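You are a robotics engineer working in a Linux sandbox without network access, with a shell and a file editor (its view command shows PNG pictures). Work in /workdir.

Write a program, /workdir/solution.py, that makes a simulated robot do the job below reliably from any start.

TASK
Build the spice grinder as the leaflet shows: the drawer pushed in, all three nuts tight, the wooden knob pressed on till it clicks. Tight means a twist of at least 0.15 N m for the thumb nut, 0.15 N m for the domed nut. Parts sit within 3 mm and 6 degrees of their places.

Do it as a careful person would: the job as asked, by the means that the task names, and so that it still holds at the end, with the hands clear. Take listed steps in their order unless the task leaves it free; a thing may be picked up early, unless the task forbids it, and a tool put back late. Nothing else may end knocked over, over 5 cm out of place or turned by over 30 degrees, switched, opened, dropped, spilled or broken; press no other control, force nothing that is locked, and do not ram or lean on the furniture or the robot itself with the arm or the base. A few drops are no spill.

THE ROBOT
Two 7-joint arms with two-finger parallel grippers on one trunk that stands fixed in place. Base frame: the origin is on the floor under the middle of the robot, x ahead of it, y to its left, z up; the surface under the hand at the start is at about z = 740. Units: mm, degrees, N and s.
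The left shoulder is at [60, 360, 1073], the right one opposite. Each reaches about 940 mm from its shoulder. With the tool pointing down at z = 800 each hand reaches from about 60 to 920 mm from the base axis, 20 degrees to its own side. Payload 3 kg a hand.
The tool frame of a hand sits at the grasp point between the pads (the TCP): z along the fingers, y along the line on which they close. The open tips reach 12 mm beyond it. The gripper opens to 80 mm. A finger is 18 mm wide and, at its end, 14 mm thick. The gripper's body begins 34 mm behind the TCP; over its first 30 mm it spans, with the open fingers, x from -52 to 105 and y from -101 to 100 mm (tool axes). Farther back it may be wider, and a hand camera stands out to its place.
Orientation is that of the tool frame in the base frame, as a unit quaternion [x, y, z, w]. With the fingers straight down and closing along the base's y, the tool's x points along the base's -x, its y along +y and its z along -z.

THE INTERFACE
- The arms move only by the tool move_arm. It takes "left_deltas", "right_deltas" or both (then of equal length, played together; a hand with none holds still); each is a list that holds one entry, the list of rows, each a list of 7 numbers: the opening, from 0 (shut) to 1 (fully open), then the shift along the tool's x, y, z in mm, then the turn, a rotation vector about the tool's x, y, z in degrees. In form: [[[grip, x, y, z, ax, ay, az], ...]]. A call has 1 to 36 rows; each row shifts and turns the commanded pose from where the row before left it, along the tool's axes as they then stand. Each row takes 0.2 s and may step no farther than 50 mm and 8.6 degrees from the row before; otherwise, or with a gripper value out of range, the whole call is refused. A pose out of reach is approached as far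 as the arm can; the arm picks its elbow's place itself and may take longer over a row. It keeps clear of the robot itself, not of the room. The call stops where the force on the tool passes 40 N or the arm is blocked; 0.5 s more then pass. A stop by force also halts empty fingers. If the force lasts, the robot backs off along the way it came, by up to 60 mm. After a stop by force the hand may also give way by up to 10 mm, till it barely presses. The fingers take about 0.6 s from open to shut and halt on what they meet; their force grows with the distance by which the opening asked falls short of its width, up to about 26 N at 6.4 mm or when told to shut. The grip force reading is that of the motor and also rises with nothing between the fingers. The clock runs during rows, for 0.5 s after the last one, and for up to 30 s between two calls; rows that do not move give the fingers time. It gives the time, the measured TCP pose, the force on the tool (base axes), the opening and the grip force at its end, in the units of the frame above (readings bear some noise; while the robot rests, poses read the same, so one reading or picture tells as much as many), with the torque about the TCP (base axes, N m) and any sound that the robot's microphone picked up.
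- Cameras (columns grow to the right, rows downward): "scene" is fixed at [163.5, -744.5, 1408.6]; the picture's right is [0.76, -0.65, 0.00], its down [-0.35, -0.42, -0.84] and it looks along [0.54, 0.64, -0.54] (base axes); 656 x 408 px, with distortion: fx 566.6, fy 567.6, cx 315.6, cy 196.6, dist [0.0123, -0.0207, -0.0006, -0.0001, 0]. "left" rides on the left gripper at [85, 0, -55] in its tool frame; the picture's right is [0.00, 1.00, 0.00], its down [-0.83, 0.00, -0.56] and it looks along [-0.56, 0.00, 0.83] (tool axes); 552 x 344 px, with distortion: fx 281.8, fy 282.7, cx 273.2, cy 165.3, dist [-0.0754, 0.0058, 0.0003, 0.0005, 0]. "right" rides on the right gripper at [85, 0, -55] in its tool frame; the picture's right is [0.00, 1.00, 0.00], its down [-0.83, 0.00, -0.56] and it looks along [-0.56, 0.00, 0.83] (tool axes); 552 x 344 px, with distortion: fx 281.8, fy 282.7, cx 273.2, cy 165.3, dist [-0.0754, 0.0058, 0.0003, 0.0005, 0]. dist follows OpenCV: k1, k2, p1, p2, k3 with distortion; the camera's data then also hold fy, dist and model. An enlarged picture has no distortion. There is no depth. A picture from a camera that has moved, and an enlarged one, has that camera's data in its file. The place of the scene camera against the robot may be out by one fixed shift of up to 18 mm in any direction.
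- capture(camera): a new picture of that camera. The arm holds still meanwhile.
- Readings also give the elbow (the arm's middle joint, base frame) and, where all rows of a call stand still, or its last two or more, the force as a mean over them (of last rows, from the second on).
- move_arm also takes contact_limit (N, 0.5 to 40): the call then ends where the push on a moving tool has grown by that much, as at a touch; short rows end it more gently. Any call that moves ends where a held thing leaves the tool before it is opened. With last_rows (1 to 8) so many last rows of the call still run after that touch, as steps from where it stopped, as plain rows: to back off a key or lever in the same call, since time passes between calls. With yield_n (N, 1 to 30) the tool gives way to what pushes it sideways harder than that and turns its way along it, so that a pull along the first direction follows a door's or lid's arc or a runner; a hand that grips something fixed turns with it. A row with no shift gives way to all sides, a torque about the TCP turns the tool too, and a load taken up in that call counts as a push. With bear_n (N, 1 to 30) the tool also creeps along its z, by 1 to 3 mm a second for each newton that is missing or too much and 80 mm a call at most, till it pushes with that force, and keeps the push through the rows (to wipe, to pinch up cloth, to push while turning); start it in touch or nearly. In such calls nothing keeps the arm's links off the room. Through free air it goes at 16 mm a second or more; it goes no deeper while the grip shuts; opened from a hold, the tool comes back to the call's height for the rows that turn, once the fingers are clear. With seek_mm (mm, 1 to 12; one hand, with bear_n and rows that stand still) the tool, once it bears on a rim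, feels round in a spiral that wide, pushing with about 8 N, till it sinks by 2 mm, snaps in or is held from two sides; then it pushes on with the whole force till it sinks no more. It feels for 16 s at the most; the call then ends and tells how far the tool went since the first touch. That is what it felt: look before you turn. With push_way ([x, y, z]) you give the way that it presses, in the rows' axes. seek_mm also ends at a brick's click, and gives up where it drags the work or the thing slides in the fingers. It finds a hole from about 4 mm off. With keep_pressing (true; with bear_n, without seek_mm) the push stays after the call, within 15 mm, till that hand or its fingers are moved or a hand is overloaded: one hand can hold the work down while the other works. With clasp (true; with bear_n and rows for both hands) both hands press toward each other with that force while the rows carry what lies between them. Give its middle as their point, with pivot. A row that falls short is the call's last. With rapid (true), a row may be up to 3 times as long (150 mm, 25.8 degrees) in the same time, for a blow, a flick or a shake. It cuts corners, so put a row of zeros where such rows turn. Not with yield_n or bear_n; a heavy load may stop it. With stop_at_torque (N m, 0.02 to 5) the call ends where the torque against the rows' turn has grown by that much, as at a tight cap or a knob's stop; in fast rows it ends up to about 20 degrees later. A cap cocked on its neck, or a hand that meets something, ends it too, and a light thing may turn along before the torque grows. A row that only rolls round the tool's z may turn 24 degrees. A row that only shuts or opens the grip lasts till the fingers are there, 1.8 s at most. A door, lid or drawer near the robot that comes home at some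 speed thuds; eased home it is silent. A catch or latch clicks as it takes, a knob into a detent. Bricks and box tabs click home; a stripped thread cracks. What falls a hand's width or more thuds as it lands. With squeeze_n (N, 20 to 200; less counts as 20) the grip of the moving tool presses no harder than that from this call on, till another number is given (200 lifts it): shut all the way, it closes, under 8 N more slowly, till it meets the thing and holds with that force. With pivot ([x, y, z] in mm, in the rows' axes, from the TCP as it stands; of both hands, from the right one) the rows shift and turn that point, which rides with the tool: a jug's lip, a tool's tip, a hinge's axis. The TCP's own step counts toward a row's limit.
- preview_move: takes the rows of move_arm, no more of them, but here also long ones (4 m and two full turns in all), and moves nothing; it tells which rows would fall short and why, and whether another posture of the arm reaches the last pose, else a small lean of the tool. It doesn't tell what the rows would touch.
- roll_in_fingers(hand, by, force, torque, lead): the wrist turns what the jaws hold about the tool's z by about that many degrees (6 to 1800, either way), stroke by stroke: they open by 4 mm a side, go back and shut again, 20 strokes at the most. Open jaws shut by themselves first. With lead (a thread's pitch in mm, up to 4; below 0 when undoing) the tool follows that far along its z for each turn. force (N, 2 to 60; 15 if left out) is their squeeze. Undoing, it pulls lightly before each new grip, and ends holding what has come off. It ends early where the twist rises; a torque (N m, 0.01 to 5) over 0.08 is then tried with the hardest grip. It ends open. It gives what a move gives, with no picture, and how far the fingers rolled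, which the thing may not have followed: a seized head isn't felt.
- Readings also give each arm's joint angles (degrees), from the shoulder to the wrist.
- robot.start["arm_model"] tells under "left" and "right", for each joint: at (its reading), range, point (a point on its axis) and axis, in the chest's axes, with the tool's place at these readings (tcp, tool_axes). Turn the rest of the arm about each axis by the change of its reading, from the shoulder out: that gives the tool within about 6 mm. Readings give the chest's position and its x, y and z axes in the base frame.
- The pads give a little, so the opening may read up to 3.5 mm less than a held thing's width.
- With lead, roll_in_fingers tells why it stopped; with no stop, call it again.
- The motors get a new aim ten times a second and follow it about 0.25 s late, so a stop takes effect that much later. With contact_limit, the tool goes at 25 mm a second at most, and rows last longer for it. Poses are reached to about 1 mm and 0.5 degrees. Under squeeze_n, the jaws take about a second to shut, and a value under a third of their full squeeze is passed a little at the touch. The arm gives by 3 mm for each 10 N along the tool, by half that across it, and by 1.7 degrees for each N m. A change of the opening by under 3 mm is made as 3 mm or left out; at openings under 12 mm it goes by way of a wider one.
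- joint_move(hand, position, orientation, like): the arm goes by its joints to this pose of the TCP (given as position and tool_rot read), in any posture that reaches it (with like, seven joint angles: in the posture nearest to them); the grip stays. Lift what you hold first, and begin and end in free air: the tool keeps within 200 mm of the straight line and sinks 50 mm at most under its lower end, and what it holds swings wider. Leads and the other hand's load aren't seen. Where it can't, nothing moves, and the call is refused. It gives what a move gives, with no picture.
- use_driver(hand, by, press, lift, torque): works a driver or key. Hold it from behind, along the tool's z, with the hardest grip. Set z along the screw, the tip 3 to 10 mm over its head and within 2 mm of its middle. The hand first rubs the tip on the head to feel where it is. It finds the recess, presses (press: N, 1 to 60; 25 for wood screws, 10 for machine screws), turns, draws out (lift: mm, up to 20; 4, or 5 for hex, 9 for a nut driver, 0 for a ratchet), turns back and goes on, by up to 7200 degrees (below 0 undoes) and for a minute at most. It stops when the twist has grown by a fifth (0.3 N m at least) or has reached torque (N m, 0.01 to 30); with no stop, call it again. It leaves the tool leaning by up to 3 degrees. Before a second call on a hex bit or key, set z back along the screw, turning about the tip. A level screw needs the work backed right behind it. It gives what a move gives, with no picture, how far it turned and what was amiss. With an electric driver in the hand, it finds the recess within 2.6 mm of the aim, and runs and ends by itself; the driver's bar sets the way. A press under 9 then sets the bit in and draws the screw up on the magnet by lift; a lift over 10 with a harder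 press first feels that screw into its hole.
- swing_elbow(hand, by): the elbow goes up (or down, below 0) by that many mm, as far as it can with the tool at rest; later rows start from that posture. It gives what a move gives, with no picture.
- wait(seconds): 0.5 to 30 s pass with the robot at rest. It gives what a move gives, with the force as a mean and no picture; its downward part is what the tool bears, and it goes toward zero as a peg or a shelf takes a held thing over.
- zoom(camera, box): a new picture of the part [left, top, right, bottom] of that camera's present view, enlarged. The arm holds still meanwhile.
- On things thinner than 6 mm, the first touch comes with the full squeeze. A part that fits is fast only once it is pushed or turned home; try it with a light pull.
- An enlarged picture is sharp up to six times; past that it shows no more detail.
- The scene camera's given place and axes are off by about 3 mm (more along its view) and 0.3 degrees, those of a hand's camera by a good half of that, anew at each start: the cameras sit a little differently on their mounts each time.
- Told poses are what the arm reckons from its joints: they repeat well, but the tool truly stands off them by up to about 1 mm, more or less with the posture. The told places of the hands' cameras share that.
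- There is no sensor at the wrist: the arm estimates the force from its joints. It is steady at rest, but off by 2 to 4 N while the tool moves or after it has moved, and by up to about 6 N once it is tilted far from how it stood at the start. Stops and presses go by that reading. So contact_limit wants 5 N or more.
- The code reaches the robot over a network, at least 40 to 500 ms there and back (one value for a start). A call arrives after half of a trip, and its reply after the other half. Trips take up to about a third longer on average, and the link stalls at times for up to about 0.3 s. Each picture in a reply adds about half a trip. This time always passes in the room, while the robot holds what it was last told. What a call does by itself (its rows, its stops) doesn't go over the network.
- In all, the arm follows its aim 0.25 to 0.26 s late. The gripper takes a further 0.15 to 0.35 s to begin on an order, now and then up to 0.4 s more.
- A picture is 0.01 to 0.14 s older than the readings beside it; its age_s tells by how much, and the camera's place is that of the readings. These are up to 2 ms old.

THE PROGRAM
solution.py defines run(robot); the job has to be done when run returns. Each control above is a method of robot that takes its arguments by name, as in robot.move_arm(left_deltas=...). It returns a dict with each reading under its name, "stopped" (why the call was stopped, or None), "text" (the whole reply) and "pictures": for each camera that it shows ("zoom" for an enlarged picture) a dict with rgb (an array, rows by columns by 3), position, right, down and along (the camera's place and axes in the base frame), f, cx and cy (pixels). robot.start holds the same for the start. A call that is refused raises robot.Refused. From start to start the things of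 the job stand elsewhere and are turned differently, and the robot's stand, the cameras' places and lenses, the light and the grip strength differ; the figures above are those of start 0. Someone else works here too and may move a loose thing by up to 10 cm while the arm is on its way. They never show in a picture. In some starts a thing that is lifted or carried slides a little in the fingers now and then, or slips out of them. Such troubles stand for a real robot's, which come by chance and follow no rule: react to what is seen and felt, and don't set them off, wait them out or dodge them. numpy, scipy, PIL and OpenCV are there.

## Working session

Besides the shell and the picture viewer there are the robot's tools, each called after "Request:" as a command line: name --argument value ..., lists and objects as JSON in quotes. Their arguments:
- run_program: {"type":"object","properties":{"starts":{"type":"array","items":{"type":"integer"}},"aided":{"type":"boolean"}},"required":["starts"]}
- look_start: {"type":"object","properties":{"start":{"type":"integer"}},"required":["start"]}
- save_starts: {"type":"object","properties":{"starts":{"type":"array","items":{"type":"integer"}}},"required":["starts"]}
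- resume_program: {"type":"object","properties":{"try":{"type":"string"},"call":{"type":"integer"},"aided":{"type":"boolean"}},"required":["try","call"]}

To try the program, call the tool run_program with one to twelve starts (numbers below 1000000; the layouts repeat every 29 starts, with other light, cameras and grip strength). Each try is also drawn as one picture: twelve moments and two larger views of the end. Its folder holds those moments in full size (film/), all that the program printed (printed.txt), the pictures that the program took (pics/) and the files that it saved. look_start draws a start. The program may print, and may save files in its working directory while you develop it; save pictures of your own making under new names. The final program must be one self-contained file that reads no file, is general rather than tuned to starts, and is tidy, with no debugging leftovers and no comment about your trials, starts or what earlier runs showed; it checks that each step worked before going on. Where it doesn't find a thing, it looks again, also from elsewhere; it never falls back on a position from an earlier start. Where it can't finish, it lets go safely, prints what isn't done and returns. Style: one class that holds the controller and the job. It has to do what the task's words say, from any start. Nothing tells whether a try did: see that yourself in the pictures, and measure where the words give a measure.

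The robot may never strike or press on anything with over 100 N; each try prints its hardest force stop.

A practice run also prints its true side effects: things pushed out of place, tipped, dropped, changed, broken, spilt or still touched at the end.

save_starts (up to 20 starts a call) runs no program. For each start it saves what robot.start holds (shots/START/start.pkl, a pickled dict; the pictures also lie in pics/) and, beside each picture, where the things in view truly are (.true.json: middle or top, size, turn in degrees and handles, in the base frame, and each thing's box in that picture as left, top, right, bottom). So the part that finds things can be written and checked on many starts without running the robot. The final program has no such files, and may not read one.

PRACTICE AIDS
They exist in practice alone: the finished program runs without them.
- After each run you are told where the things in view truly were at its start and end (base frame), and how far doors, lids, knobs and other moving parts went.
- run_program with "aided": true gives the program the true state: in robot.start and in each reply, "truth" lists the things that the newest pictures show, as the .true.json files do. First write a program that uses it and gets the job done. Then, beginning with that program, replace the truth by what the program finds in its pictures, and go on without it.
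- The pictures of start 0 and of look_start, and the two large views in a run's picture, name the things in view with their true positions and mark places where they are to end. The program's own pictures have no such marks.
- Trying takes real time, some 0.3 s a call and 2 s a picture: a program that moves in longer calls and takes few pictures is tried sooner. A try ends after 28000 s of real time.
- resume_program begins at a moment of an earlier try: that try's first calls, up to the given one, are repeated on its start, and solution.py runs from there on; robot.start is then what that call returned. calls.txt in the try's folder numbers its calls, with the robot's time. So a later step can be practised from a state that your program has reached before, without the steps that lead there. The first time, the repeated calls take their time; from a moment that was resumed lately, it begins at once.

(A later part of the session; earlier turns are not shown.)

```bash
cd /workdir; sed -n 300,430p src/70_job.py
```

```text
        """Measure the case from where a hand is, which may have slewed it; returns the view."""
        view, case, grip = self.look(hand), self.loose["case"], shift(*self.tool(hand)[:3, 3])
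        guesses = [grip @ turn(z=angle) @ inv(grip) @ on_table(*case[:2, 3], yaw_of(case))
                   for angle in (sorted(range(-18, 19, 3), key=abs) if slewed else (0,))]
        case = self.measure("case", [view], (2, 2, 1, 0.25, 0.25, 1), 6 + 3 * slewed, guesses)
        if case is None:
            raise RuntimeError("the case is not where it was")
        self.loose["case"] = case
        return view

    def check_hold(self):
        """Stop if the part in hand has shifted; it is then taken to hang lower than it did."""
        if not self.check_load():
            self.load["grasp"] = self.load["grasp"] @ shift(z=-12)
            raise RuntimeError(f"the {self.load['name']} has shifted in the fingers")

    def aim(self, name, seat):
        """Measure the case and the part in hand; returns the pose the part is to reach."""
        hand = self.load["hand"]
        view = self.check_case(hand)
        self.check_hold()
        goal = self.loose["case"] @ seat
        if name in GUIDES:
            guide, point = GUIDES[name]
            if name == "knob" and not self.find_crank([view, self.look_at(hand, guide)]):
                raise RuntimeError("the crank is not seen")
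            close = self.look(hand, carry(self.pose_of(guide) @ shift(*point), SURROUNDINGS))
            pose = self.measure(guide, [view, close], (0.4, 0.4, 0.5, 0.3, 0.3, 0.5), 3)
            goal[:2, 3] = carry(self.pose_of(guide) if pose is None else pose, point)[:2]
        return goal

    def bear_down(self, hand, poses, force, **options):
        """Move through poses while pressing straight down."""
        down = [float(value) for value in -self.tool(hand)[2, :3]]
        self.follow(hand, poses, bear_n=force, push_way=down, **options)

    def lower(self, name, seat, slack):
        """Lower the part in hand on to its seat, until it is no more than slack above it."""
        hand, entry = self.load["hand"], SEATS[name][1] - seat[2, 3]
        top = self.points(*self.loose.keys() - {"case"}, name)[:, 2].max() - TABLE_Z - seat[2, 3]
        goal = self.loose["case"] @ seat
        self.travel(hand, raised(goal, max(top, entry) + 12) @ self.load["grasp"], floor=0)
        if top > entry + 10:
            goal = self.aim(name, seat)
            self.settle(hand, raised(goal, top + 8) @ self.load["grasp"])

        def left():
            return self.pose_of(name)[2, 3] - goal[2, 3]

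        # The knob would tip in the fingers if it were dragged about, so it is set down anew.
        for x, y in PECKS if name == "knob" else [(0, 0)] * 3:
            self.move(hand, raised(goal, entry + 8) @ self.load["grasp"], step=10)
            goal = self.aim(name, seat)
            grasp = self.load["grasp"] @ shift(x, y)
            self.settle(hand, raised(goal, entry + 2.5) @ grasp)
            self.move(hand, raised(goal, -2) @ grasp, step=3, contact_limit=6)
            if left() > slack and name != "knob":
                self.bear_down(hand, [self.tool(hand)] * 4, 9, seek_mm=4)
                self.check_load()
            if left() <= slack and norm(self.pose_of(name)[:2, 3] - goal[:2, 3]) < 4:
                return goal
            self.move(hand, raised(self.tool(hand), max(0, entry + 8 - left())), step=5)
        raise RuntimeError(f"the {name} does not go on")

    def find_crank(self, views):
        """Measure the crank on its shaft, where it swings freely and droops until it is clamped."""
        clamped = "domed nut" in self.fitted and self.seated("domed nut", SEATS["domed nut"][0])
        hub = self.loose["case"] @ SEATS["crank"][0] @ turn(z=yaw_of(self.fitted["crank"]))
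        guesses = [hub @ turn(z=yaw) @ shift(20) @ turn(y=droop) @ shift(-20)
                   for yaw in sorted(range(-180, 180, 5), key=abs)
                   for droop in ((2,) if clamped else (13, 7, 1))]
        spread = (1, 1, 0.5, 0.5, 0.5, 2) if clamped else (0.6, 0.6, 1.5, 1, 1, 2)
        pose = self.measure("crank", views, spread, 7, guesses, enough=0.55)
        if pose is not None:
            self.fitted["crank"] = inv(self.loose["case"]) @ pose
            if "knob" in self.fitted:
                self.fitted["knob"] = self.seats("knob")[0]
        return pose is not None

    def sighted(self, hand, name):
        """Measure the case and a part on it; tells whether the part was seen."""
        view, close = self.check_case(hand), self.look_at(hand, name)
        if name == "crank":
            return self.find_crank([view, close])
        pose = self.measure(name, [close], (0.6, 0.6, 3, 1, 1, 2), 7)
        if pose is not None:
            self.fitted[name] = inv(self.loose["case"]) @ pose
        return pose is not None

    def seated(self, name, seat, tolerance=2.5):
        error = inv(seat) @ self.fitted[name]
        play = 2 * (name in GUIDES)
        return max(abs(error[2, 3]), norm(error[:2, 3]) - play, tilt_of(error) / 2) < tolerance

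    def leave(self, name, seat, tolerance=2.5):
        """Let go of the part in hand, and see that it stays in its seat."""
        hand = self.load["hand"]
        self.let_go()
        self.fitted[name] = seat
        del self.loose[name]
        if not (self.sighted(hand, name) and self.seated(name, seat, tolerance)):
            self.loose[name] = self.loose["case"] @ self.fitted.pop(name)
            raise RuntimeError(f"the {name} is not seated")
        if name not in ("bridge", "crank"):
            self.fitted[name] = seat

    def fit_part(self, name, above=0.0):
        """Put a part on; one that is to be screwed or pressed home stays some way above its seat."""
        seat = self.take(name)
        self.lower(name, seat, above + 3.5)
        if name == "knob":
            seat = self.seats(name)[0]
        self.leave(name, raised(seat, above), 2.5 + above / 2)

    def fit_drawer(self):
        (hand, way, _), seat = self.make_ready("drawer"), SEATS["drawer"][0]
        self.make_way(hand, *HANDS)
        self.travel(hand, self.loose["case"] @ seat @ shift(0, 20, 150) @ way["grasp"])
        self.check_case(hand)
        self.pick("drawer", hand, way)
        self.travel(hand, self.loose["case"] @ seat @ shift(0, -122, 10) @ self.load["grasp"], floor=0)
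        for side, rise in ((0, 0), (0, 0), (1, 0), (-1, 0), (0, 1), (0, -1)):
            self.check_hold()
            goal = self.loose["case"] @ seat @ shift(side, 0, 1.2 + rise)
            self.settle(hand, goal @ shift(y=-112) @ self.load["grasp"])
            self.move(hand, goal @ shift(y=-39) @ self.load["grasp"], step=4, contact_limit=6)
            if (inv(goal) @ self.pose_of("drawer"))[1, 3] > -60:
                self.let_go()
                self.fitted["drawer"] = inv(self.loose["case"]) @ self.loose.pop("drawer")
                return
            self.move(hand, goal @ shift(y=-114) @ self.load["grasp"], step=5)
```

```bash
cd /workdir; cat src/20_parts.py src/25_holds.py src/30_edges.py
```

```text
# ---------------------------------------------------------------- the parts

THROW = 89.0  # from the shaft to the pin of the crank
POST = [(3, 82), (3, 131), (2.85, 131), (2.85, 146), (2.0, 147)]
THUMB_NUT = [turned("brass", [(7.5, 0), (7.5, 4.8), (11.8, 4.8), (11.8, 14)], [bore(3.2, 0, 14)])]

SOLIDS = {
    "case": [
        block("black", 74, 66, (2, 14)),
        block("dark wood", 62, 58, (14, 72),
              [block(None, 42.3, (-58, 46), (14, 56.5)), bore(21.3, 70, 72)]),
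        block("dark wood", 72, 62, (72, 82), [bore(21.3, 72, 82)]),
        turned("steel", POST, frame=shift(60)),
        turned("steel", POST, frame=shift(-60)),
    ],
    "drawer": [
        block("pale wood", 41.5, (-36, 62), (0, 38), [block(None, 36, (-36, 57), (4, 38))]),
        block("dark wood", 45, (-44, -36), (0, 45)),
        turned("brass", [(4, 44), (4, 53), (8.7, 53), (8.7, 60), (6, 63.5)],
               frame=shift(z=22) @ turn(x=90)),
    ],
    "ring": [
        turned("black", [(19.5, 0), (20, 0.5), (20, 11), (25.25, 11), (26, 11.75), (26, 21.5)],
               [turned(None, [(13.25, 0), (13.25, 11.25), (17.7, 21.5)])]),
    ],
    "shaft": [
        turned("steel", [(12.5, 0), (12.5, 11.5), (5.88, 31.5), (5.88, 80), (4.8, 80), (4.8, 88),
                         (2.85, 89), (2.85, 102), (2.0, 103)]),
    ],
    "hopper": [
        turned("copper", [(30.75, 0), (30.75, 10.75), (48, 42.5)],
               [turned(None, [(26, 0), (26, 11.5), (44.25, 42.5)])]),
    ],
    "bridge": [
        block("black", 70, 14, (0, 8), [bore(9.5, 0, 8), bore(3.5, 0, 8, 60), bore(3.5, 0, 8, -60)]),
    ],
    "first thumb nut": THUMB_NUT,
    "second thumb nut": THUMB_NUT,
    "bushing": [
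        turned("grey", [(8.5, 0), (9, 0.5), (9, 6), (13, 6), (13, 14.5), (12.5, 15)],
               [turned(None, [(6.2, 0), (6.2, 14.5), (6.7, 15)])]),
    ],
    "collar": [
        turned("grey", [(19.9, 0), (19.9, 8.2), (19.4, 9)], [turned(None, [(6.2, 0), (6.2, 8), (7.2, 9)])]),
    ],
    "crank": [
        block("red", 12, 11.1, (0, 8.8), [block(None, 4.45, 4.45, (0, 8.8))]),
        block("red", (11.5, 99.2), 8, (0, 8.25)),
        turned("steel", [(4, 8.25), (4, 23.7), (3, 24.7)], frame=shift(THROW)),
    ],
    "domed nut": [turned("black", [(8, 0), (8, 4.5), (13, 4.5), (13, 14), (10.3, 17.3), (4, 18.8)])],
    "knob": [turned("pale wood", [(11, 0), (11, 15.8), (15, 22.5), (15, 30.8), (9.1, 37)])],
    "rest": [
        block("pale wood", (31, 42), 52, (0, 10)),
        block("pale wood", (-42, -31), 52, (0, 10)),
        block("pale wood", 31, 7, (0, 4)),
    ],
    "leaflet": [block("paper", 210, (0, 2), (0, 305), frame=shift(y=-96) @ turn(x=-30))],
}


def finger_solids(gap):
    fingers = []
    for frame in (shift(y=gap / 2), turn(z=180) @ shift(y=gap / 2)):
        fingers += [block(None, 9, (0, 14), (-9, 12), frame=frame),
                    block(None, 10, (0, 20), (-18, -9), frame=frame),
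                    block(None, 11, (0, 27), (-34, -18), frame=frame)]
    return fingers


PALM = [
    block(None, 19, 101, (-55, -34)),
    block(None, 30, 101, (-103, -55)),
    block(None, (-52, -26), 20, (-83, -47)),
    block(None, (70, 110), 15, (-88, -49)),
    block(None, (30, 72), 10, (-105, -62)),
    block(None, 22, (0, 95), (-150, -103)),
    turned(None, [(50, -270), (50, -103)]),
]

# The outline of an open finger's pad, as the hand's camera sees it.
PAD_OUTLINE = np.array([
    [(8.2, 54.0, 10.5), (8.2, 39.9, 10.0)], [(8.2, 49.8, 9.7), (8.2, 49.9, -4.3)],
    [(8.2, 55.0, 9.8), (8.2, 55.1, -4.4)], [(7.2, 48.9, -4.9), (-8.8, 48.9, -4.8)],
    [(-9.8, 48.8, -4.8), (-9.8, 41.2, -4.6)], [(-9.8, 40.7, -3.7), (-9.8, 40.7, 1.6)]])
OPEN_PADS = [wire(np.vstack([PAD_OUTLINE, PAD_OUTLINE * (1, -1, 1)]))]
# In the case's frame: where each part belongs, and the height at which its underside
# first meets what it goes on.
SEATS = {
    "drawer": (shift(0, -22.3, 14.5), None),
    "ring": (shift(z=70.5), 82),
    "shaft": (shift(z=70), 93),
    "hopper": (shift(z=82), 93),
    "bridge": (shift(z=124), 147),
    "first thumb nut": (shift(60, 0, 132), 147),
    "second thumb nut": (shift(-60, 0, 132), 147),
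    "bushing": (shift(z=126), 173),
    "collar": (shift(z=141), 173),
    "crank": (shift(z=150), 173),
    "domed nut": (shift(z=160), 173),
    "knob": (shift(THROW, 0, 158), 174),
}
# The parts that go on another part than the case, and the point on it to aim for.
GUIDES = {
    "bushing": ("shaft", (0, 0, 90)), "collar": ("shaft", (0, 0, 90)),
    "crank": ("shaft", (0, 0, 90)), "domed nut": ("shaft", (0, 0, 100)),
    "knob": ("crank", (THROW, 0, 24.7)),
}

# Round parts: the height of the grasp point on the axis, the width there, and the
# height of the middle of the band that is gripped.
ROUND_HOLDS = {
    "ring": (25.5, 51.5, 16.5), "shaft": (75, 11, 55), "first thumb nut": (15, 23, 9.4),
    "second thumb nut": (15, 23, 9.4), "bushing": (20, 25.5, 10.5), "collar": (14, 39, 4.5),
    "domed nut": (15, 24.5, 9.2), "knob": (29, 29, 26.5),
}
# The tilts at which round parts come to rest on the table, the usual one first.
TILTS = {
    "ring": (0, 63, 90, 180), "shaft": (0, 84), "hopper": (0, 68, 180),
    "first thumb nut": (0, 48, 90, 180), "second thumb nut": (0, 48, 90, 180),
    "bushing": (0, 56, 90, 180), "collar": (0, 90), "domed nut": (0, 42, 90, 168),
    "knob": (80, 0, 133, 180),
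}
# Parts that line up with jaws which come rolled to one side: the greatest roll, the depth
# along the fingers that it turns about, and by how much each degree lifts and widens the hold.
ROLLS = {
    "case": (24, 0, -0.4, 0.17), "drawer": (12, 4, 0, 0),
    "bridge": (12, 12, -0.03, 0), "crank": (6, 12, 0.4, 0),
}


def is_tipped(pose):
    return tilt_of(pose) > 30


def is_round(name):
    return name in TILTS


def basic_holds(name, tipped):
    """Grasps in a part's frame, as (tool pose, width, whether it serves for fitting)."""
    around, both_ways = range(0, 360, 15), (0, 180)
    if name in ROUND_HOLDS:
        height, width, band = ROUND_HOLDS[name]
        return [(shift(z=band if tipped else height) @ turn(z=a) @ DOWN, width, True) for a in around]
    if name == "hopper":
        return [(turn(z=a) @ shift(0, 42.8, 36.5) @ turn(x=-30.5) @ turn(z=b) @ DOWN, 3.6, True)
                for a in around for b in both_ways]
    if name == "case":
        return [(shift(0, y, 83.3) @ turn(z=a) @ DOWN, 42.8, True)
                for y in (-40.7, 40.7) for a in both_ways]
    if name == "drawer":
        sides = [(shift(x, y, 36) @ turn(z=a) @ DOWN, 5, (y, a) == (-22, 90))
                 for x in (-38.8, 38.8) for y in (-22, 40) for a in (90, -90)]
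        ends = [(shift(0, y, z) @ turn(z=a) @ DOWN, width, False)
                for y, z, width in ((-40, 46, 8), (59.5, 36, 5)) for a in both_ways]
        return sides + ends
    if name == "bridge":
        return [(shift(x, 0, 14.3) @ turn(z=a) @ DOWN, 27.5, abs(x) == 29)
                for x in (-29, 29, 0, -56, 56) for a in both_ways]
    arm = [(shift(x, 0, 13.7) @ turn(z=a) @ DOWN, 15.5 if x else 22, x == 0)
           for x in (0, 24, 46, 68) for a in both_ways]
    return arm + [(shift(THROW, 0, 25) @ turn(z=a) @ DOWN, 8.4, False) for a in around[::2]]


def holds(name, pose, for_fitting):
    """The ways to take a part as it lies. Leaning ones reach farther, and stand it up."""
    lie = turn(z=-yaw_of(pose)) @ shift(*-pose[:2, 3]) @ pose if tilt_of(pose) > 3 else on_table(0, 0)
    return holds_as_it_lies(name, tuple(lie.round(4).flat), for_fitting)


@functools.cache
def holds_as_it_lies(name, lie, for_fitting):
    pose, tips = np.reshape(lie, (4, 4)), finger_solids(0)
    tipped = is_tipped(pose)
    pitches = (0,) if for_fitting else range(-50, 51, 10)
    limit, pivot, lift, widening = (0, 0, 0, 0) if for_fitting or is_round(name) else ROLLS[name]
    banded = tipped and name in ROUND_HOLDS
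    if banded:
        pitches = () if for_fitting else range(-180, 180, 10)
    found = []
    for (basic, width, fits), pitch, roll in itertools.product(
            basic_holds(name, tipped), pitches, range(-limit, limit + 1, 6)):
        grasp, width = basic @ turn(y=pitch) @ shift(z=-4 * banded), width + widening * abs(roll)
        opening, (_, slant, descent, _) = min(80, width + (9 if name == "case" else 17)), (pose @ grasp)[2]
        if for_fitting and (tipped or not fits) or tipped and descent > -0.6 or banded and abs(slant) > 0.13:
            continue
        upright, leaning = lowest(tips, [pose @ basic, pose @ grasp])
        grasp = inv(pose) @ raised(pose @ grasp, max(0, (1.8 if tipped else upright) - leaning))
        taken = raised(grasp, lift * abs(roll)) @ shift(z=pivot) @ turn(x=roll) @ shift(z=-pivot)
        if min(clearances(PALM, [taken], cloud(name)) - 3,
               clearances(finger_solids(opening), [taken], cloud(name))) > 0:
            lean = tilt_of(pose @ grasp @ DOWN) if banded else abs(pitch)
            found.append(dict(grasp=grasp, taken=taken, width=width, opening=opening,
                              cost=lean / 5 + abs(roll) + 4 * (not fits)))
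    return found


def resting(name, tilt):
    """The pose of a part that lies at the origin, tipped over by tilt."""
    return shift(z=-carry(turn(y=tilt), cloud(name))[:, 2].min() if tilt else 0) @ turn(y=tilt)


def grounded(name, pose):
    """A measured pose made level, and set on the table, where it nearly is so."""
    pose = levelled(pose) if tilt_of(pose) < 3 else pose
    bottom = carry(pose, cloud(name))[:, 2].min() if tilt_of(pose) > 1 else pose[2, 3]
    return raised(pose, TABLE_Z - bottom) if bottom < TABLE_Z + 3.5 else pose


def lies(name):
    """The ways in which a thing may lie at the origin, the usual first, each with its turns."""
    if name == "leaflet":
        return [(np.eye(4), range(-114, -65, 3))]
    if is_round(name):
        return [(resting(name, tilt), range(0, 360 if tilt % 180 else 1, 20)) for tilt in TILTS[name]]
    heights = (10, 0) if name == "bridge" else (0,)
    return [(shift(z=z), range(0, 180 if name in ("bridge", "rest") else 360, 8)) for z in heights]


def centred(name, pose, place):
    """A part's pose shifted so that its middle is over a place."""
    points = carry(pose, cloud(name))[:, :2]
    return shift(*place[:2] - (points.min(axis=0) + points.max(axis=0)) / 2) @ pose


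@functools.cache
def cloud(name):
    """Points all over a part, to keep clear of."""
    spacing = {"leaflet": 10, "case": 6, "drawer": 5}.get(name, 3.5)
    return np.vstack([surface_points(solid, spacing) for solid in SOLIDS[name]])


# ---------------------------------------------------------------- measuring by edges

def project(view, points):
    """Pixels of points in a view, and whether each lies in the picture."""
    x, y, depth = np.moveaxis(carry(inv(view["camera"]), points), -1, 0)
    x, y = x / np.maximum(depth, 1.0), y / np.maximum(depth, 1.0)
    k1, k2, p1, p2, k3 = view["dist"]
    square = np.minimum(x * x + y * y, 2.0)
    gain = 1 + square * (k1 + square * (k2 + square * k3))
    u = view["cx"] + view["fx"] * (x * gain + 2 * p1 * x * y + p2 * (square + 2 * x * x))
    v = view["cy"] + view["fy"] * (y * gain + 2 * p2 * x * y + p1 * (square + 2 * y * y))
    height, width = view["rgb"].shape[:2]
    shown = (depth > 1) & (u > 2) & (u < width - 3) & (v > 2) & (v < height - 3)
    return np.stack([u, v], axis=-1), shown


def sample(image, pixels):
    return cv2.remap(image, pixels.astype(np.float32), None, cv2.INTER_LINEAR,
                     borderMode=cv2.BORDER_REPLICATE)


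def visible_edges(solids, view, others):
    """Points, tangents and weights of the edges of placed solids that a view shows."""
    eye = view["camera"][:3, 3]
    size = max(np.max(solid["high"] - solid["low"]) for solid in solids)
    lines = [line for solid in solids for line in solid_edges(solid, eye, 0.6 + size / 50)]
    points, tangents = (np.vstack([line[k] for line in lines]) for k in (0, 1))
    sharp = np.concatenate([np.full(len(line[0]), line[2]) for line in lines])
    beyond = points + 0.8 * (points - eye) / norm(points - eye, axis=1)[:, None]
    crease = np.any([inside(s, carry(inv(s["frame"]), beyond), 0.02) for s in solids], axis=0)
    keep = project(view, points)[1] & (sharp | ~crease)
    keep[keep] = ~hidden(points[keep], eye, solids + others + view["hands"])
    return points[keep], tangents[keep], np.where(crease, 0.4, 1.0)[keep]


def edge_evidence(view, points, tangents, reach):
    """Contrast across each model edge, at offsets of up to reach mm to both sides.

    Returns the offsets, the contrast there, and each edge's sideways direction.
    """
    pixels = project(view, points)[0]
    along = project(view, points + 0.1 * tangents)[0] - pixels
    along /= norm(along, axis=1)[:, None] + 1e-9
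    across = along[:, ::-1] * (1, -1)
    moves = np.stack([project(view, points + 0.1 * axis)[0] - pixels for axis in np.eye(3)], 1)
    sideways = np.einsum("nij,nj->ni", moves, across) / 0.1
    scale = norm(sideways, axis=1)
    blur = max(0.7, np.median(scale) * reach / 14)
    image = cv2.GaussianBlur(view["rgb"].astype(np.float32), (0, 0), blur)
    offsets = np.linspace(-reach, reach, 41)
    line = pixels[:, None] + across[:, None] * (scale[:, None] * offsets)[..., None]
    sides = [sum(sample(image, line + (side * across + k * along)[:, None] * blur)
                 for k in (-2, 0, 2)) / 3 for side in (-1, 1)]
    contrast = norm(sides[1] - sides[0], axis=-1) / (norm(sides[0] + sides[1], axis=-1) + 120)
    return offsets, contrast, sideways / scale[:, None]


def contrast_peaks(offsets, contrast):
    """Place and strength (0 to 1) of every local peak; strength 0 elsewhere."""
    before, peak, after = contrast[:, :-2], contrast[:, 1:-1], contrast[:, 2:]
    is_peak = (peak > before) & (peak >= after)
    nudge = 0.5 * (before - after) / np.minimum(before - 2 * peak + after, -1e-9)
    place = offsets[1:-1] + np.clip(nudge, -1, 1) * (offsets[1] - offsets[0])
    return place, is_peak * peak ** 2 / (peak ** 2 + 0.022 ** 2)


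def solve_edges(place, strength, weight, jacobian, spread, drift, width, search):
    """The small move that lays the most model edges on peaks, within a prior spread."""
    step = np.zeros(6)
    if search:
        grid = np.arange(-24, 25) * width / 4
        score = (strength[:, None] * np.exp(-0.5 * ((grid[:, None] - place[:, None]) / width) ** 2))
        score = score.max(axis=2) * weight[:, None]
        draws = np.random.default_rng(0).normal(size=(600, 6)) * spread
        for shrink in (1.0, 0.4, 0.15):
            trials = np.vstack([step, step + draws * shrink])
            cells = np.clip(np.rint(jacobian @ trials.T * 4 / width) + 24, 0, 48).astype(int)
            total = np.take_along_axis(score, cells, axis=1).sum(axis=0) / weight.sum()
            step = trials[np.argmax(total - 0.004 * (((trials + drift) / spread) ** 2).sum(axis=1))]
    for _ in range(8):
        error = place - (jacobian @ step)[:, None]
        belief = strength * np.exp(-0.5 * (error / width) ** 2)
        belief *= (weight / (belief.sum(axis=1) + 0.25))[:, None] * 30 / weight.sum() / width ** 2
        normal = jacobian.T @ (belief.sum(axis=1)[:, None] * jacobian) + np.diag(spread ** -2.0)
        pull = jacobian.T @ (belief * error).sum(axis=1) - (step + drift) / spread ** 2
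        step = step + np.linalg.solve(normal, pull)
    error = place - (jacobian @ step)[:, None]
    return step, (strength * np.exp(-0.5 * (error / width) ** 2)).max(axis=1)


def fit_pose(solids, pose, views, others, spread, reach, axes=np.eye(4)):
    """Refine a pose by the edges in the views; returns it with the share of edges found.

    spread holds the likely shifts and turns along the given axes, and reach is how
    far an edge may be from where the pose puts it.
    """
    spread, axes, drift = np.array(spread, float), axes[:3, :3], np.zeros(6)
    middle = np.mean([carry(s["frame"], (s["low"] + s["high"]) / 2) for s in solids], axis=0)
    distance = min(norm(view["camera"][:3, 3] - pose[:3, 3]) / view["fx"] for view in views)
    finest = max(1.2, 3.6 * distance)
    for stage, span in enumerate(np.geomspace(max(reach, finest), finest, 3)):
        centre, found = carry(pose, middle), []
        for view in views:
            points, tangents, weight = visible_edges(placed(solids, pose), view, others)
            if len(points):
                offsets, contrast, sideways = edge_evidence(view, points, tangents, span)
                levers = np.radians(np.cross(points - centre, sideways))
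                found.append((*contrast_peaks(offsets, contrast), weight,
                              np.hstack([sideways @ axes, levers @ axes])))
        if sum(len(entry[0]) for entry in found) < 25:
            return pose, 0.0
        place, strength, weight, jacobian = (np.concatenate(column) for column in zip(*found))
        step, support = solve_edges(place, strength, weight, jacobian, spread, drift,
                                    span / 6, search=stage == 0)
        drift += step
        pose = shift(*(centre + axes @ step[:3])) @ turn(*(axes @ step[3:])) @ shift(*-centre) @ pose
    return pose, float(np.average(support, weights=weight ** 3))
```

```bash
cd /workdir; cat devhooks.py dv.py vv.py t27.py e1.py sm.sh lg.sh ed.py
```

```text
import pickle, time, os, traceback, glob
np.set_printoptions(precision=2, suppress=True, linewidth=200)
LOG = open('log.txt', 'w', buffering=1)
VIEWS = []
def log(*a): LOG.write(" ".join(map(str, a)) + "\n")
_print = print
def print(*a): _print(*a); log('!!', *a)
def show(P): return 'None' if P is None else f"{P[:3,3].round(2)} y{yaw_of(P):.2f} t{tilt_of(P):.2f}"
_fit = fit_pose; LAST = {}
def fit_pose(*a, **k):
    P, q = _fit(*a, **k); (q > LAST.get('q', -1)) and LAST.update(q=q, P=P); return P, q
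_share = colour_share
def colour_share(*a):
    c = _share(*a); LAST['c'] = c; return c
TRUE = {'spice grinder case':'case','grinder drawer':'drawer','grinding ring':'ring','cone shaft':'shaft','copper hopper':'hopper','iron bridge':'bridge','white bushing':'bushing','notched collar':'collar','red crank':'crank','domed nut':'domed nut','wooden knob':'knob','thumb nut':'thumb nut'}
class Dev(GrinderBuilder):
    n = 0; truth = {}; nv = 0; t0 = time.time()
    def call(self, control, **kw):
        r = super().call(control, **kw); self.n += 1
        seen = {}
        if self.trace is not None:
            h = 'left' if 'left_deltas' in kw else 'right'; self.trace.append(f"{r[h+'_finger_gap']}/{r[h+'_wrist_torque'][2]}")
        for t in r.get('truth') or []: seen.setdefault(TRUE.get(t['name']), []).append(t)
        self.truth.update(seen)
        extra = ' | '.join(l[:200] for l in r['text'].split('\n') if not l.startswith(('left_','right_','chest','clock','left joints','right joints','stops so','stopped')))
        if control not in ('capture', 'zoom'):
            hs = [kw['hand']] if 'hand' in kw else [h for h in HANDS if h + '_deltas' in kw]; h = (hs + ["left"])[0]
            opts = {k: v for k, v in kw.items() if not k.endswith('deltas') and k not in ('hand', 'push_way')}
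            if r['stopped'] or extra or opts or VERBOSE:
                log(f"   #{self.n} {r['clock']:.0f}s {h[0]} {opts} p{r[h+'_position']} F{r[h+'_wrist_force']} gap {r[h+'_finger_gap']} {(r['stopped'] or '')[:90]} {extra}")
        return r
    def look(self, hand, around=None):
        v = super().look(hand, around); self.nv += 1; v['n'] = self.n
        pickle.dump(dict({k: x for k, x in v.items() if k != 'rgb'}, png=cv2.imencode('.png', v['rgb'][..., ::-1])[1], poses={n: self.pose_of(n) for n in self.names()}, truth=dict(self.truth), load=self.load, fitted=dict(self.fitted)), open(f'v{self.n:04}.pkl', 'wb'))
        return v
    def measure(self, name, views, *a, **k):
        LAST.clear(); P0 = self.pose_of(name); P = super().measure(name, views, *a, **k)
        if views:
            Q = LAST['P']; T = self.truth.get('thumb nut' if 'thumb' in name else name); s = ''
            if T:
                size = max(x['high'][2] for x in SOLIDS[name][:2] if x['frame'][2,2] > .9) if name not in ('case', 'crank') else 147 if name == 'case' else 25
                c = carry(Q, (44 * (name == 'crank'), 0, size / 2)); t = min(T, key=lambda t: norm(c - t['centre']))
                s = f"true-err {c - t['centre']} yaw {t['yaw']} tilt {t['tilt']}"
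            d = inv(views[0]['tool'])[:3, :3]
            log(f"  see #{views[-1]['n']} {name}: {'OK' if P is not None else 'FAIL'} q{LAST['q']:.2f} c{LAST['c']:.2f} {show(Q)} moved(tool) {d @ (Q - P0)[:3, 3]} {d @ rotation_of(Q @ inv(P0))} {s}")
        return P
    def settle(self, hand, pose):
        n = self.n; super().settle(hand, pose); e = inv(pose) @ self.tool(hand)
        if self.n - n > 4 or VERBOSE: log(f"  settle {self.n - n} calls err {e[:3,3]} {rotation_of(e)}")
    def pick(self, name, hand, way):
        P = self.loose[name] @ way['taken']; h, lean = heading_and_lean(P)
        log(f" pick {name} {hand} at {P[:3,3].round(0)} heading {h:.0f} lean {lean.round(0)}"); super().pick(name, hand, way); log(f"  gap {self.gap(hand)}")
    def put_down(self, goal): log(f" put down {show(goal)}"); super().put_down(goal)
    def slide_case(self, goal): log(f" slide {show(goal)}"); super().slide_case(goal)
    def survey(self):
        v = super().survey(); log(' survey', {n[:6]: (*P[:2, 3].round().tolist(), round(yaw_of(P))) for n, P in self.loose.items()}); return v
    def sighted(self, hand, name):
        ok = super().sighted(hand, name); log(f"  sighted {name} {ok} {show(self.fitted[name])}"); return ok
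    def wring(self, hand):
        self.trace = []; ok = super().wring(hand); log('  wring', ok, *self.trace); self.trace = None; return ok
    trace = None
    def recover(self):
        self.mark('RECOVER'); super().recover(); self.mark('RECOVERED')
    def attempt(self, label, step):
        self.mark(label); return super().attempt(label, step)
    STATE = ('opening', 'camera_fix', 'table_colour', 'loose', 'fitted', 'load', 'arms', 'n', 'lens', 'reading', 'clicked')
    def mark(self, label):
        log(f"== {label} (call {self.n}, {self.reading['clock']:.0f} s, real {time.time() - self.t0:.0f})")
        pickle.dump({k: getattr(self, k, None) for k in self.STATE} | dict(reading={k: v for k, v in self.reading.items() if k not in ('pictures', 'truth')}), open(f'state{self.n:04}.pkl', 'wb'))
    def devrun(self, first=None, last=None, retry=True):
        go = first is None
        for label, step in self.steps():
            go = go or label == first
            if go:
                try:
                    if retry:
                        if not self.attempt(label, step): return self.audit()
                    else: self.mark(label); step()
                except Exception: log(traceback.format_exc()[-900:]); print('FAILED', label); return
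                if label == last: break
        if last is None: self.clear_hands(); self.stand_by(*HANDS)
        self.mark('end'); self.audit()
    def audit(self):
        T = self.call('capture', camera='scene').get('truth') or []
        C = [t for t in T if t['name'] == 'spice grinder case']
        if not C: return
        case = on_table(*C[0]['centre'][:2], C[0]['yaw']); out = []
        for t in T:
            n = TRUE.get(t['name'])
            if n and n != 'case':
                c = carry(inv(case), t['centre']); k = n if n != 'thumb nut' else 'first thumb nut' if c[0] > 0 else 'second thumb nut'
                e = c - carry(SEATS[k][0], (44 * (n == 'crank'), 0, t['size'][2] / 2))
                out.append(f"{n[:5]} {e.round(1).tolist()} t{t['tilt']}" + (f" y{wrap(t['yaw'] - C[0]['yaw']):.0f}" if n in ('crank', 'drawer') else ''))
        log('AUDIT', '; '.join(out))
VERBOSE = False
def resumed(robot, tr, n):
    b = Dev(robot); b.__dict__.update(pickle.load(open(f'/workdir/runs/{tr}/state{n:04}.pkl', 'rb')), reading=dict(b.reading)); return b
def run(robot):
    Dev(robot).devrun()
import json,glob,os,sys,time,pickle
sys.path.insert(0,'/workdir')
import build
_t=build.text()
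if open('/workdir/core.py').read()!=_t: open('/workdir/core.py','w').write(_t)
from core import *
from PIL import Image
np.set_printoptions(precision=2,suppress=True,linewidth=160)
def loadview(path,gap=80):
    d=json.load(open(path[:-4]+'.json'))
    cam=np.eye(4); M=np.array([d['right'],d['down'],d['along']]).T; u,_,vt=np.linalg.svd(M); cam[:3,:3]=u@vt; cam[:3,3]=d['position']
    v=dict(rgb=np.array(Image.open(path).convert('RGB')),camera=cam,fx=d['f'],fy=d.get('fy',d['f']),cx=d['cx'],cy=d['cy'],dist=d.get('dist',[0]*5),path=path)
    v['tool']=cam@inv(MOUNT); v['hands']=placed(finger_solids(gap),v['tool'])
    return v
MOUNT=np.eye(4); MOUNT[:3,:3]=np.array([[0,1,0],[-0.827,0,-0.5623],[-0.5623,0,0.827]]).T; MOUNT[:3,3]=85,0,-55
NAMES={'spice grinder case':'case','grinder drawer':'drawer','grinding ring':'ring','cone shaft':'shaft','copper hopper':'hopper','iron bridge':'bridge','white bushing':'bushing','notched collar':'collar','red crank':'crank','domed nut':'domed nut','wooden knob':'knob','grinder parts rest':'rest','leaflet':'leaflet'}
def truepose(t):
    tl=t['tilt']; c=t['centre']
    if t['name']=='red crank' and tl: R=turn(z=t['yaw'])@turn(y=tl)
    elif t['name']=='wooden knob' and tl>45: R=turn(z=t['yaw']-180)@turn(y=tl)
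    else: R=turn(z=t['yaw'])
    P=shift(*c)@R@shift(z=-t['size'][2]/2)
    if tl==0 and t['foot_top_z'][0] in (740,750): P[2,3]=t['foot_top_z'][0]
    return P@shift(-44) if t['name']=='red crank' else P
def truth(start):
    f=glob.glob(f'/workdir/runs/01[23]_start{start}/truth.json')[0]; T=json.load(open(f)); out={}
    for n,l in T.items():
        if n=='thumb nut':
            for k,t in zip(('first','second'),l): out[k+' thumb nut']=truepose(t)
        else: out[NAMES[n]]=truepose(l[0])
    return out
def survey(start):
    d=glob.glob(f'/workdir/runs/01[23]_start{start}')[0]
    return [loadview(f) for f in sorted(glob.glob(d+'/pics/*.png')) if '/000_' not in f]
def draw(view,solids,others=(),scale=2,img=None,col=(255,0,255)):
    if img is None: img=cv2.resize(view['rgb'],None,fx=scale,fy=scale,interpolation=cv2.INTER_CUBIC)
    p,t,w=visible_edges(solids,view,list(others))
    for (u,v),k in zip(project(view,p)[0],w):
        cv2.circle(img,(int(round(((u+.5)*scale-.5)*4)),int(round(((v+.5)*scale-.5)*4))),4,col if k==1 else (0,255,255),-1,shift=2)
    return img
def sheet(imgs,out='/workdir/m1.png',cols=3):
    h=max(i.shape[0] for i in imgs); w=max(i.shape[1] for i in imgs); rows=(len(imgs)+cols-1)//cols
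    M=np.zeros((h*rows,w*cols,3),np.uint8)
    for k,i in enumerate(imgs): M[k//cols*h:k//cols*h+i.shape[0],k%cols*w:k%cols*w+i.shape[1]]=i
    Image.fromarray(M).save(out)
def show(P): return f"{P[:3,3].round(2)} yaw {yaw_of(P):.2f} tilt {tilt_of(P):.2f}"
def calibrated(start):
    V=survey(start)
    for h in (0,1):
        P,q=fit_pose(OPEN_PADS,np.eye(4),[dict(v,camera=MOUNT,hands=[]) for v in V[h::2]],[],(3,3,3,.01,.01,.01),9)
        for v in V[h::2]: v['camera']=v['tool']@inv(P)@MOUNT; v['hand']=HANDS[h]
    return V
def ready(start):
    V=calibrated(start)
    for h in (0,1):
        t=table_colour(V[h::2])
        for v in V[h::2]: v['table']=t
    return V
def offline(run,n,start=1):
    st=pickle.load(open(f'/workdir/shots/{start}/start.pkl','rb'))
    class R: pass
    r=R(); r.start=st
    b=GrinderBuilder(r); b.__dict__.update(pickle.load(open(glob.glob(f'/workdir/runs/{run}*/state{n:04}.pkl')[0],'rb'))); return b
# usage: vv.py run n1 n2 ... [names=a,b] : draws the saved views with the believed poses
from dv import *
def lv(run,n):
    v=pickle.load(open(glob.glob(f'/workdir/runs/{run}*/v{int(n):04}.pkl')[0],'rb')); v['rgb']=cv2.imdecode(v['png'],1)[...,::-1].copy(); return v
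if __name__=='__main__':
    run=sys.argv[1]; ns=[a for a in sys.argv[2:] if '=' not in a]; o=dict(a.split('=') for a in sys.argv[2:] if '=' in a)
    imgs=[]
    for n in ns:
        v=lv(run,n); sc=float(o.get('w',640))/v['rgb'].shape[1]
        img=cv2.resize(v['rgb'],None,fx=sc,fy=sc,interpolation=cv2.INTER_CUBIC)
        if 'gain' in o: img=np.clip((img/255.)**(1/float(o['gain']))*255,0,255).astype(np.uint8)
        for name,P in v['poses'].items():
            if o.get('names','all')=='all' or name in o['names'].split(','):
                others=[s for m,Q in v['poses'].items() if m!=name for s in placed(SOLIDS[m],Q)]
                draw(v,placed(SOLIDS[name],P),others,sc,img)
        cv2.putText(img,str(n),(4,16),0,.6,(255,255,0),2); imgs.append(img)
    sheet(imgs,cols=int(o.get('cols',2)))
from dv import *
from vv import lv
import re,collections
class B(GrinderBuilder):
    def __init__(s,v):
        s.v=v; s.load=dict(v['load']) if v['load'] else None; s.fitted=dict(v['fitted']); s.loose={n:P for n,P in v['poses'].items() if n not in s.fitted}
    def tool(s,h): return s.v['tool']
    def look_at(s,*a): return s.v
    def gap(s,h): return s.load['width']
res=collections.defaultdict(list)
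for f in sorted(glob.glob('runs/038*/log.txt')):
    r=f.split('/')[1]
    for n,name,q in re.findall(r'see #(\d+) ([a-z ]+): \w+ q([\d.]+)',open(f).read()):
        try: v=lv(r,n)
        except IndexError: continue
        if not v['load'] or v['load']['name']!=name or name=='case': continue
        b=B(v); t0=time.time(); ok=b.check_load(); dt=time.time()-t0; P=b.pose_of(name)
        size = max(x['high'][2] for x in SOLIDS[name][:2] if x['frame'][2,2] > .9) if name!='crank' else 25
        c=carry(P,(43.5*(name=='crank'),0,size/2)); T=v['truth'].get('thumb nut' if 'thumb' in name else name)
        t=min(T,key=lambda t:norm(c-t['centre'])); e=inv(v['tool'])[:3,:3]@(c-t['centre'])
        res[name].append((*e,dt))
        if not ok or norm(e)>3 or abs(tilt_of(P)-t['tilt'])>3: print(r,n,name,ok,'oldq',q,e,'tilt',round(tilt_of(P)),t['tilt'],round(dt,1),flush=True)
for k,a in res.items(): a=np.array(a); print(k,len(a),np.median(a,0),a.std(0))
def run(robot):
    b=resumed(robot,'035_start6',13); h='left'; b.opening[h]=0
    def tr():
        T=b.call('capture',camera='scene')['truth']; t=[t for t in T if t['name']=='spice grinder case'][0]; return t
    t=tr(); C=on_table(*t['centre'][:2],t['yaw']); g=inv(C)@b.tool(h)
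    path=[raised(p,2)@g for p in table_path(C,on_table(560,60,-120),6,2.5)]
    for k in range(0,len(path),3):
        ok=b.follow(h,path[k:k+3]); r=dict(b.reading); t=tr()
        log(k,ok,r[h+'_wrist_force'],r[h+'_wrist_torque'],r[h+'_finger_gap'],'want',show(b.tool(h)@inv(g)),'is',t['centre'],t['yaw'],t['tilt'])
for d in runs/$1*; do echo -n "$d: "; grep "^==\|^!!" $d/log.txt | grep -v RECOVER | sed 's/== //; s/ (call /@/; s/, [0-9]* s, real [0-9]*)//' | cut -c1-120 | tr '\n' ';'; grep "^==" $d/log.txt | tail -1; done
# usage: lg.sh run 'from label'
sed -n "/== $2/,\$p" runs/$1*/log.txt | grep -v "see #[0-9]* case: OK" | sed 's/moved(tool)/mv/; s/true-err/err/; s/stopped in row/stop row/; s/the force on the tool changed by as much as was asked.*/contact/; s/  */ /g' | cut -c1-${3:-170}
class F:
    def __init__(s,name): import glob; s.p=glob.glob(f'/workdir/src/{name}*')[0] if name[0].isdigit() else name; s.s=open(s.p).read()
    def rep(s,a,b):
        assert s.s.count(a)>=1,('missing',a); s.s=s.s.replace(a,b); s.save(); return s
    def cut(s,a,b,new):
        i=s.s.index(a); j=s.s.index(b,i+1) if b else len(s.s); s.s=s.s[:i]+new+s.s[j:]; s.save(); return s
    def save(s): open(s.p,'w').write(s.s)
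```

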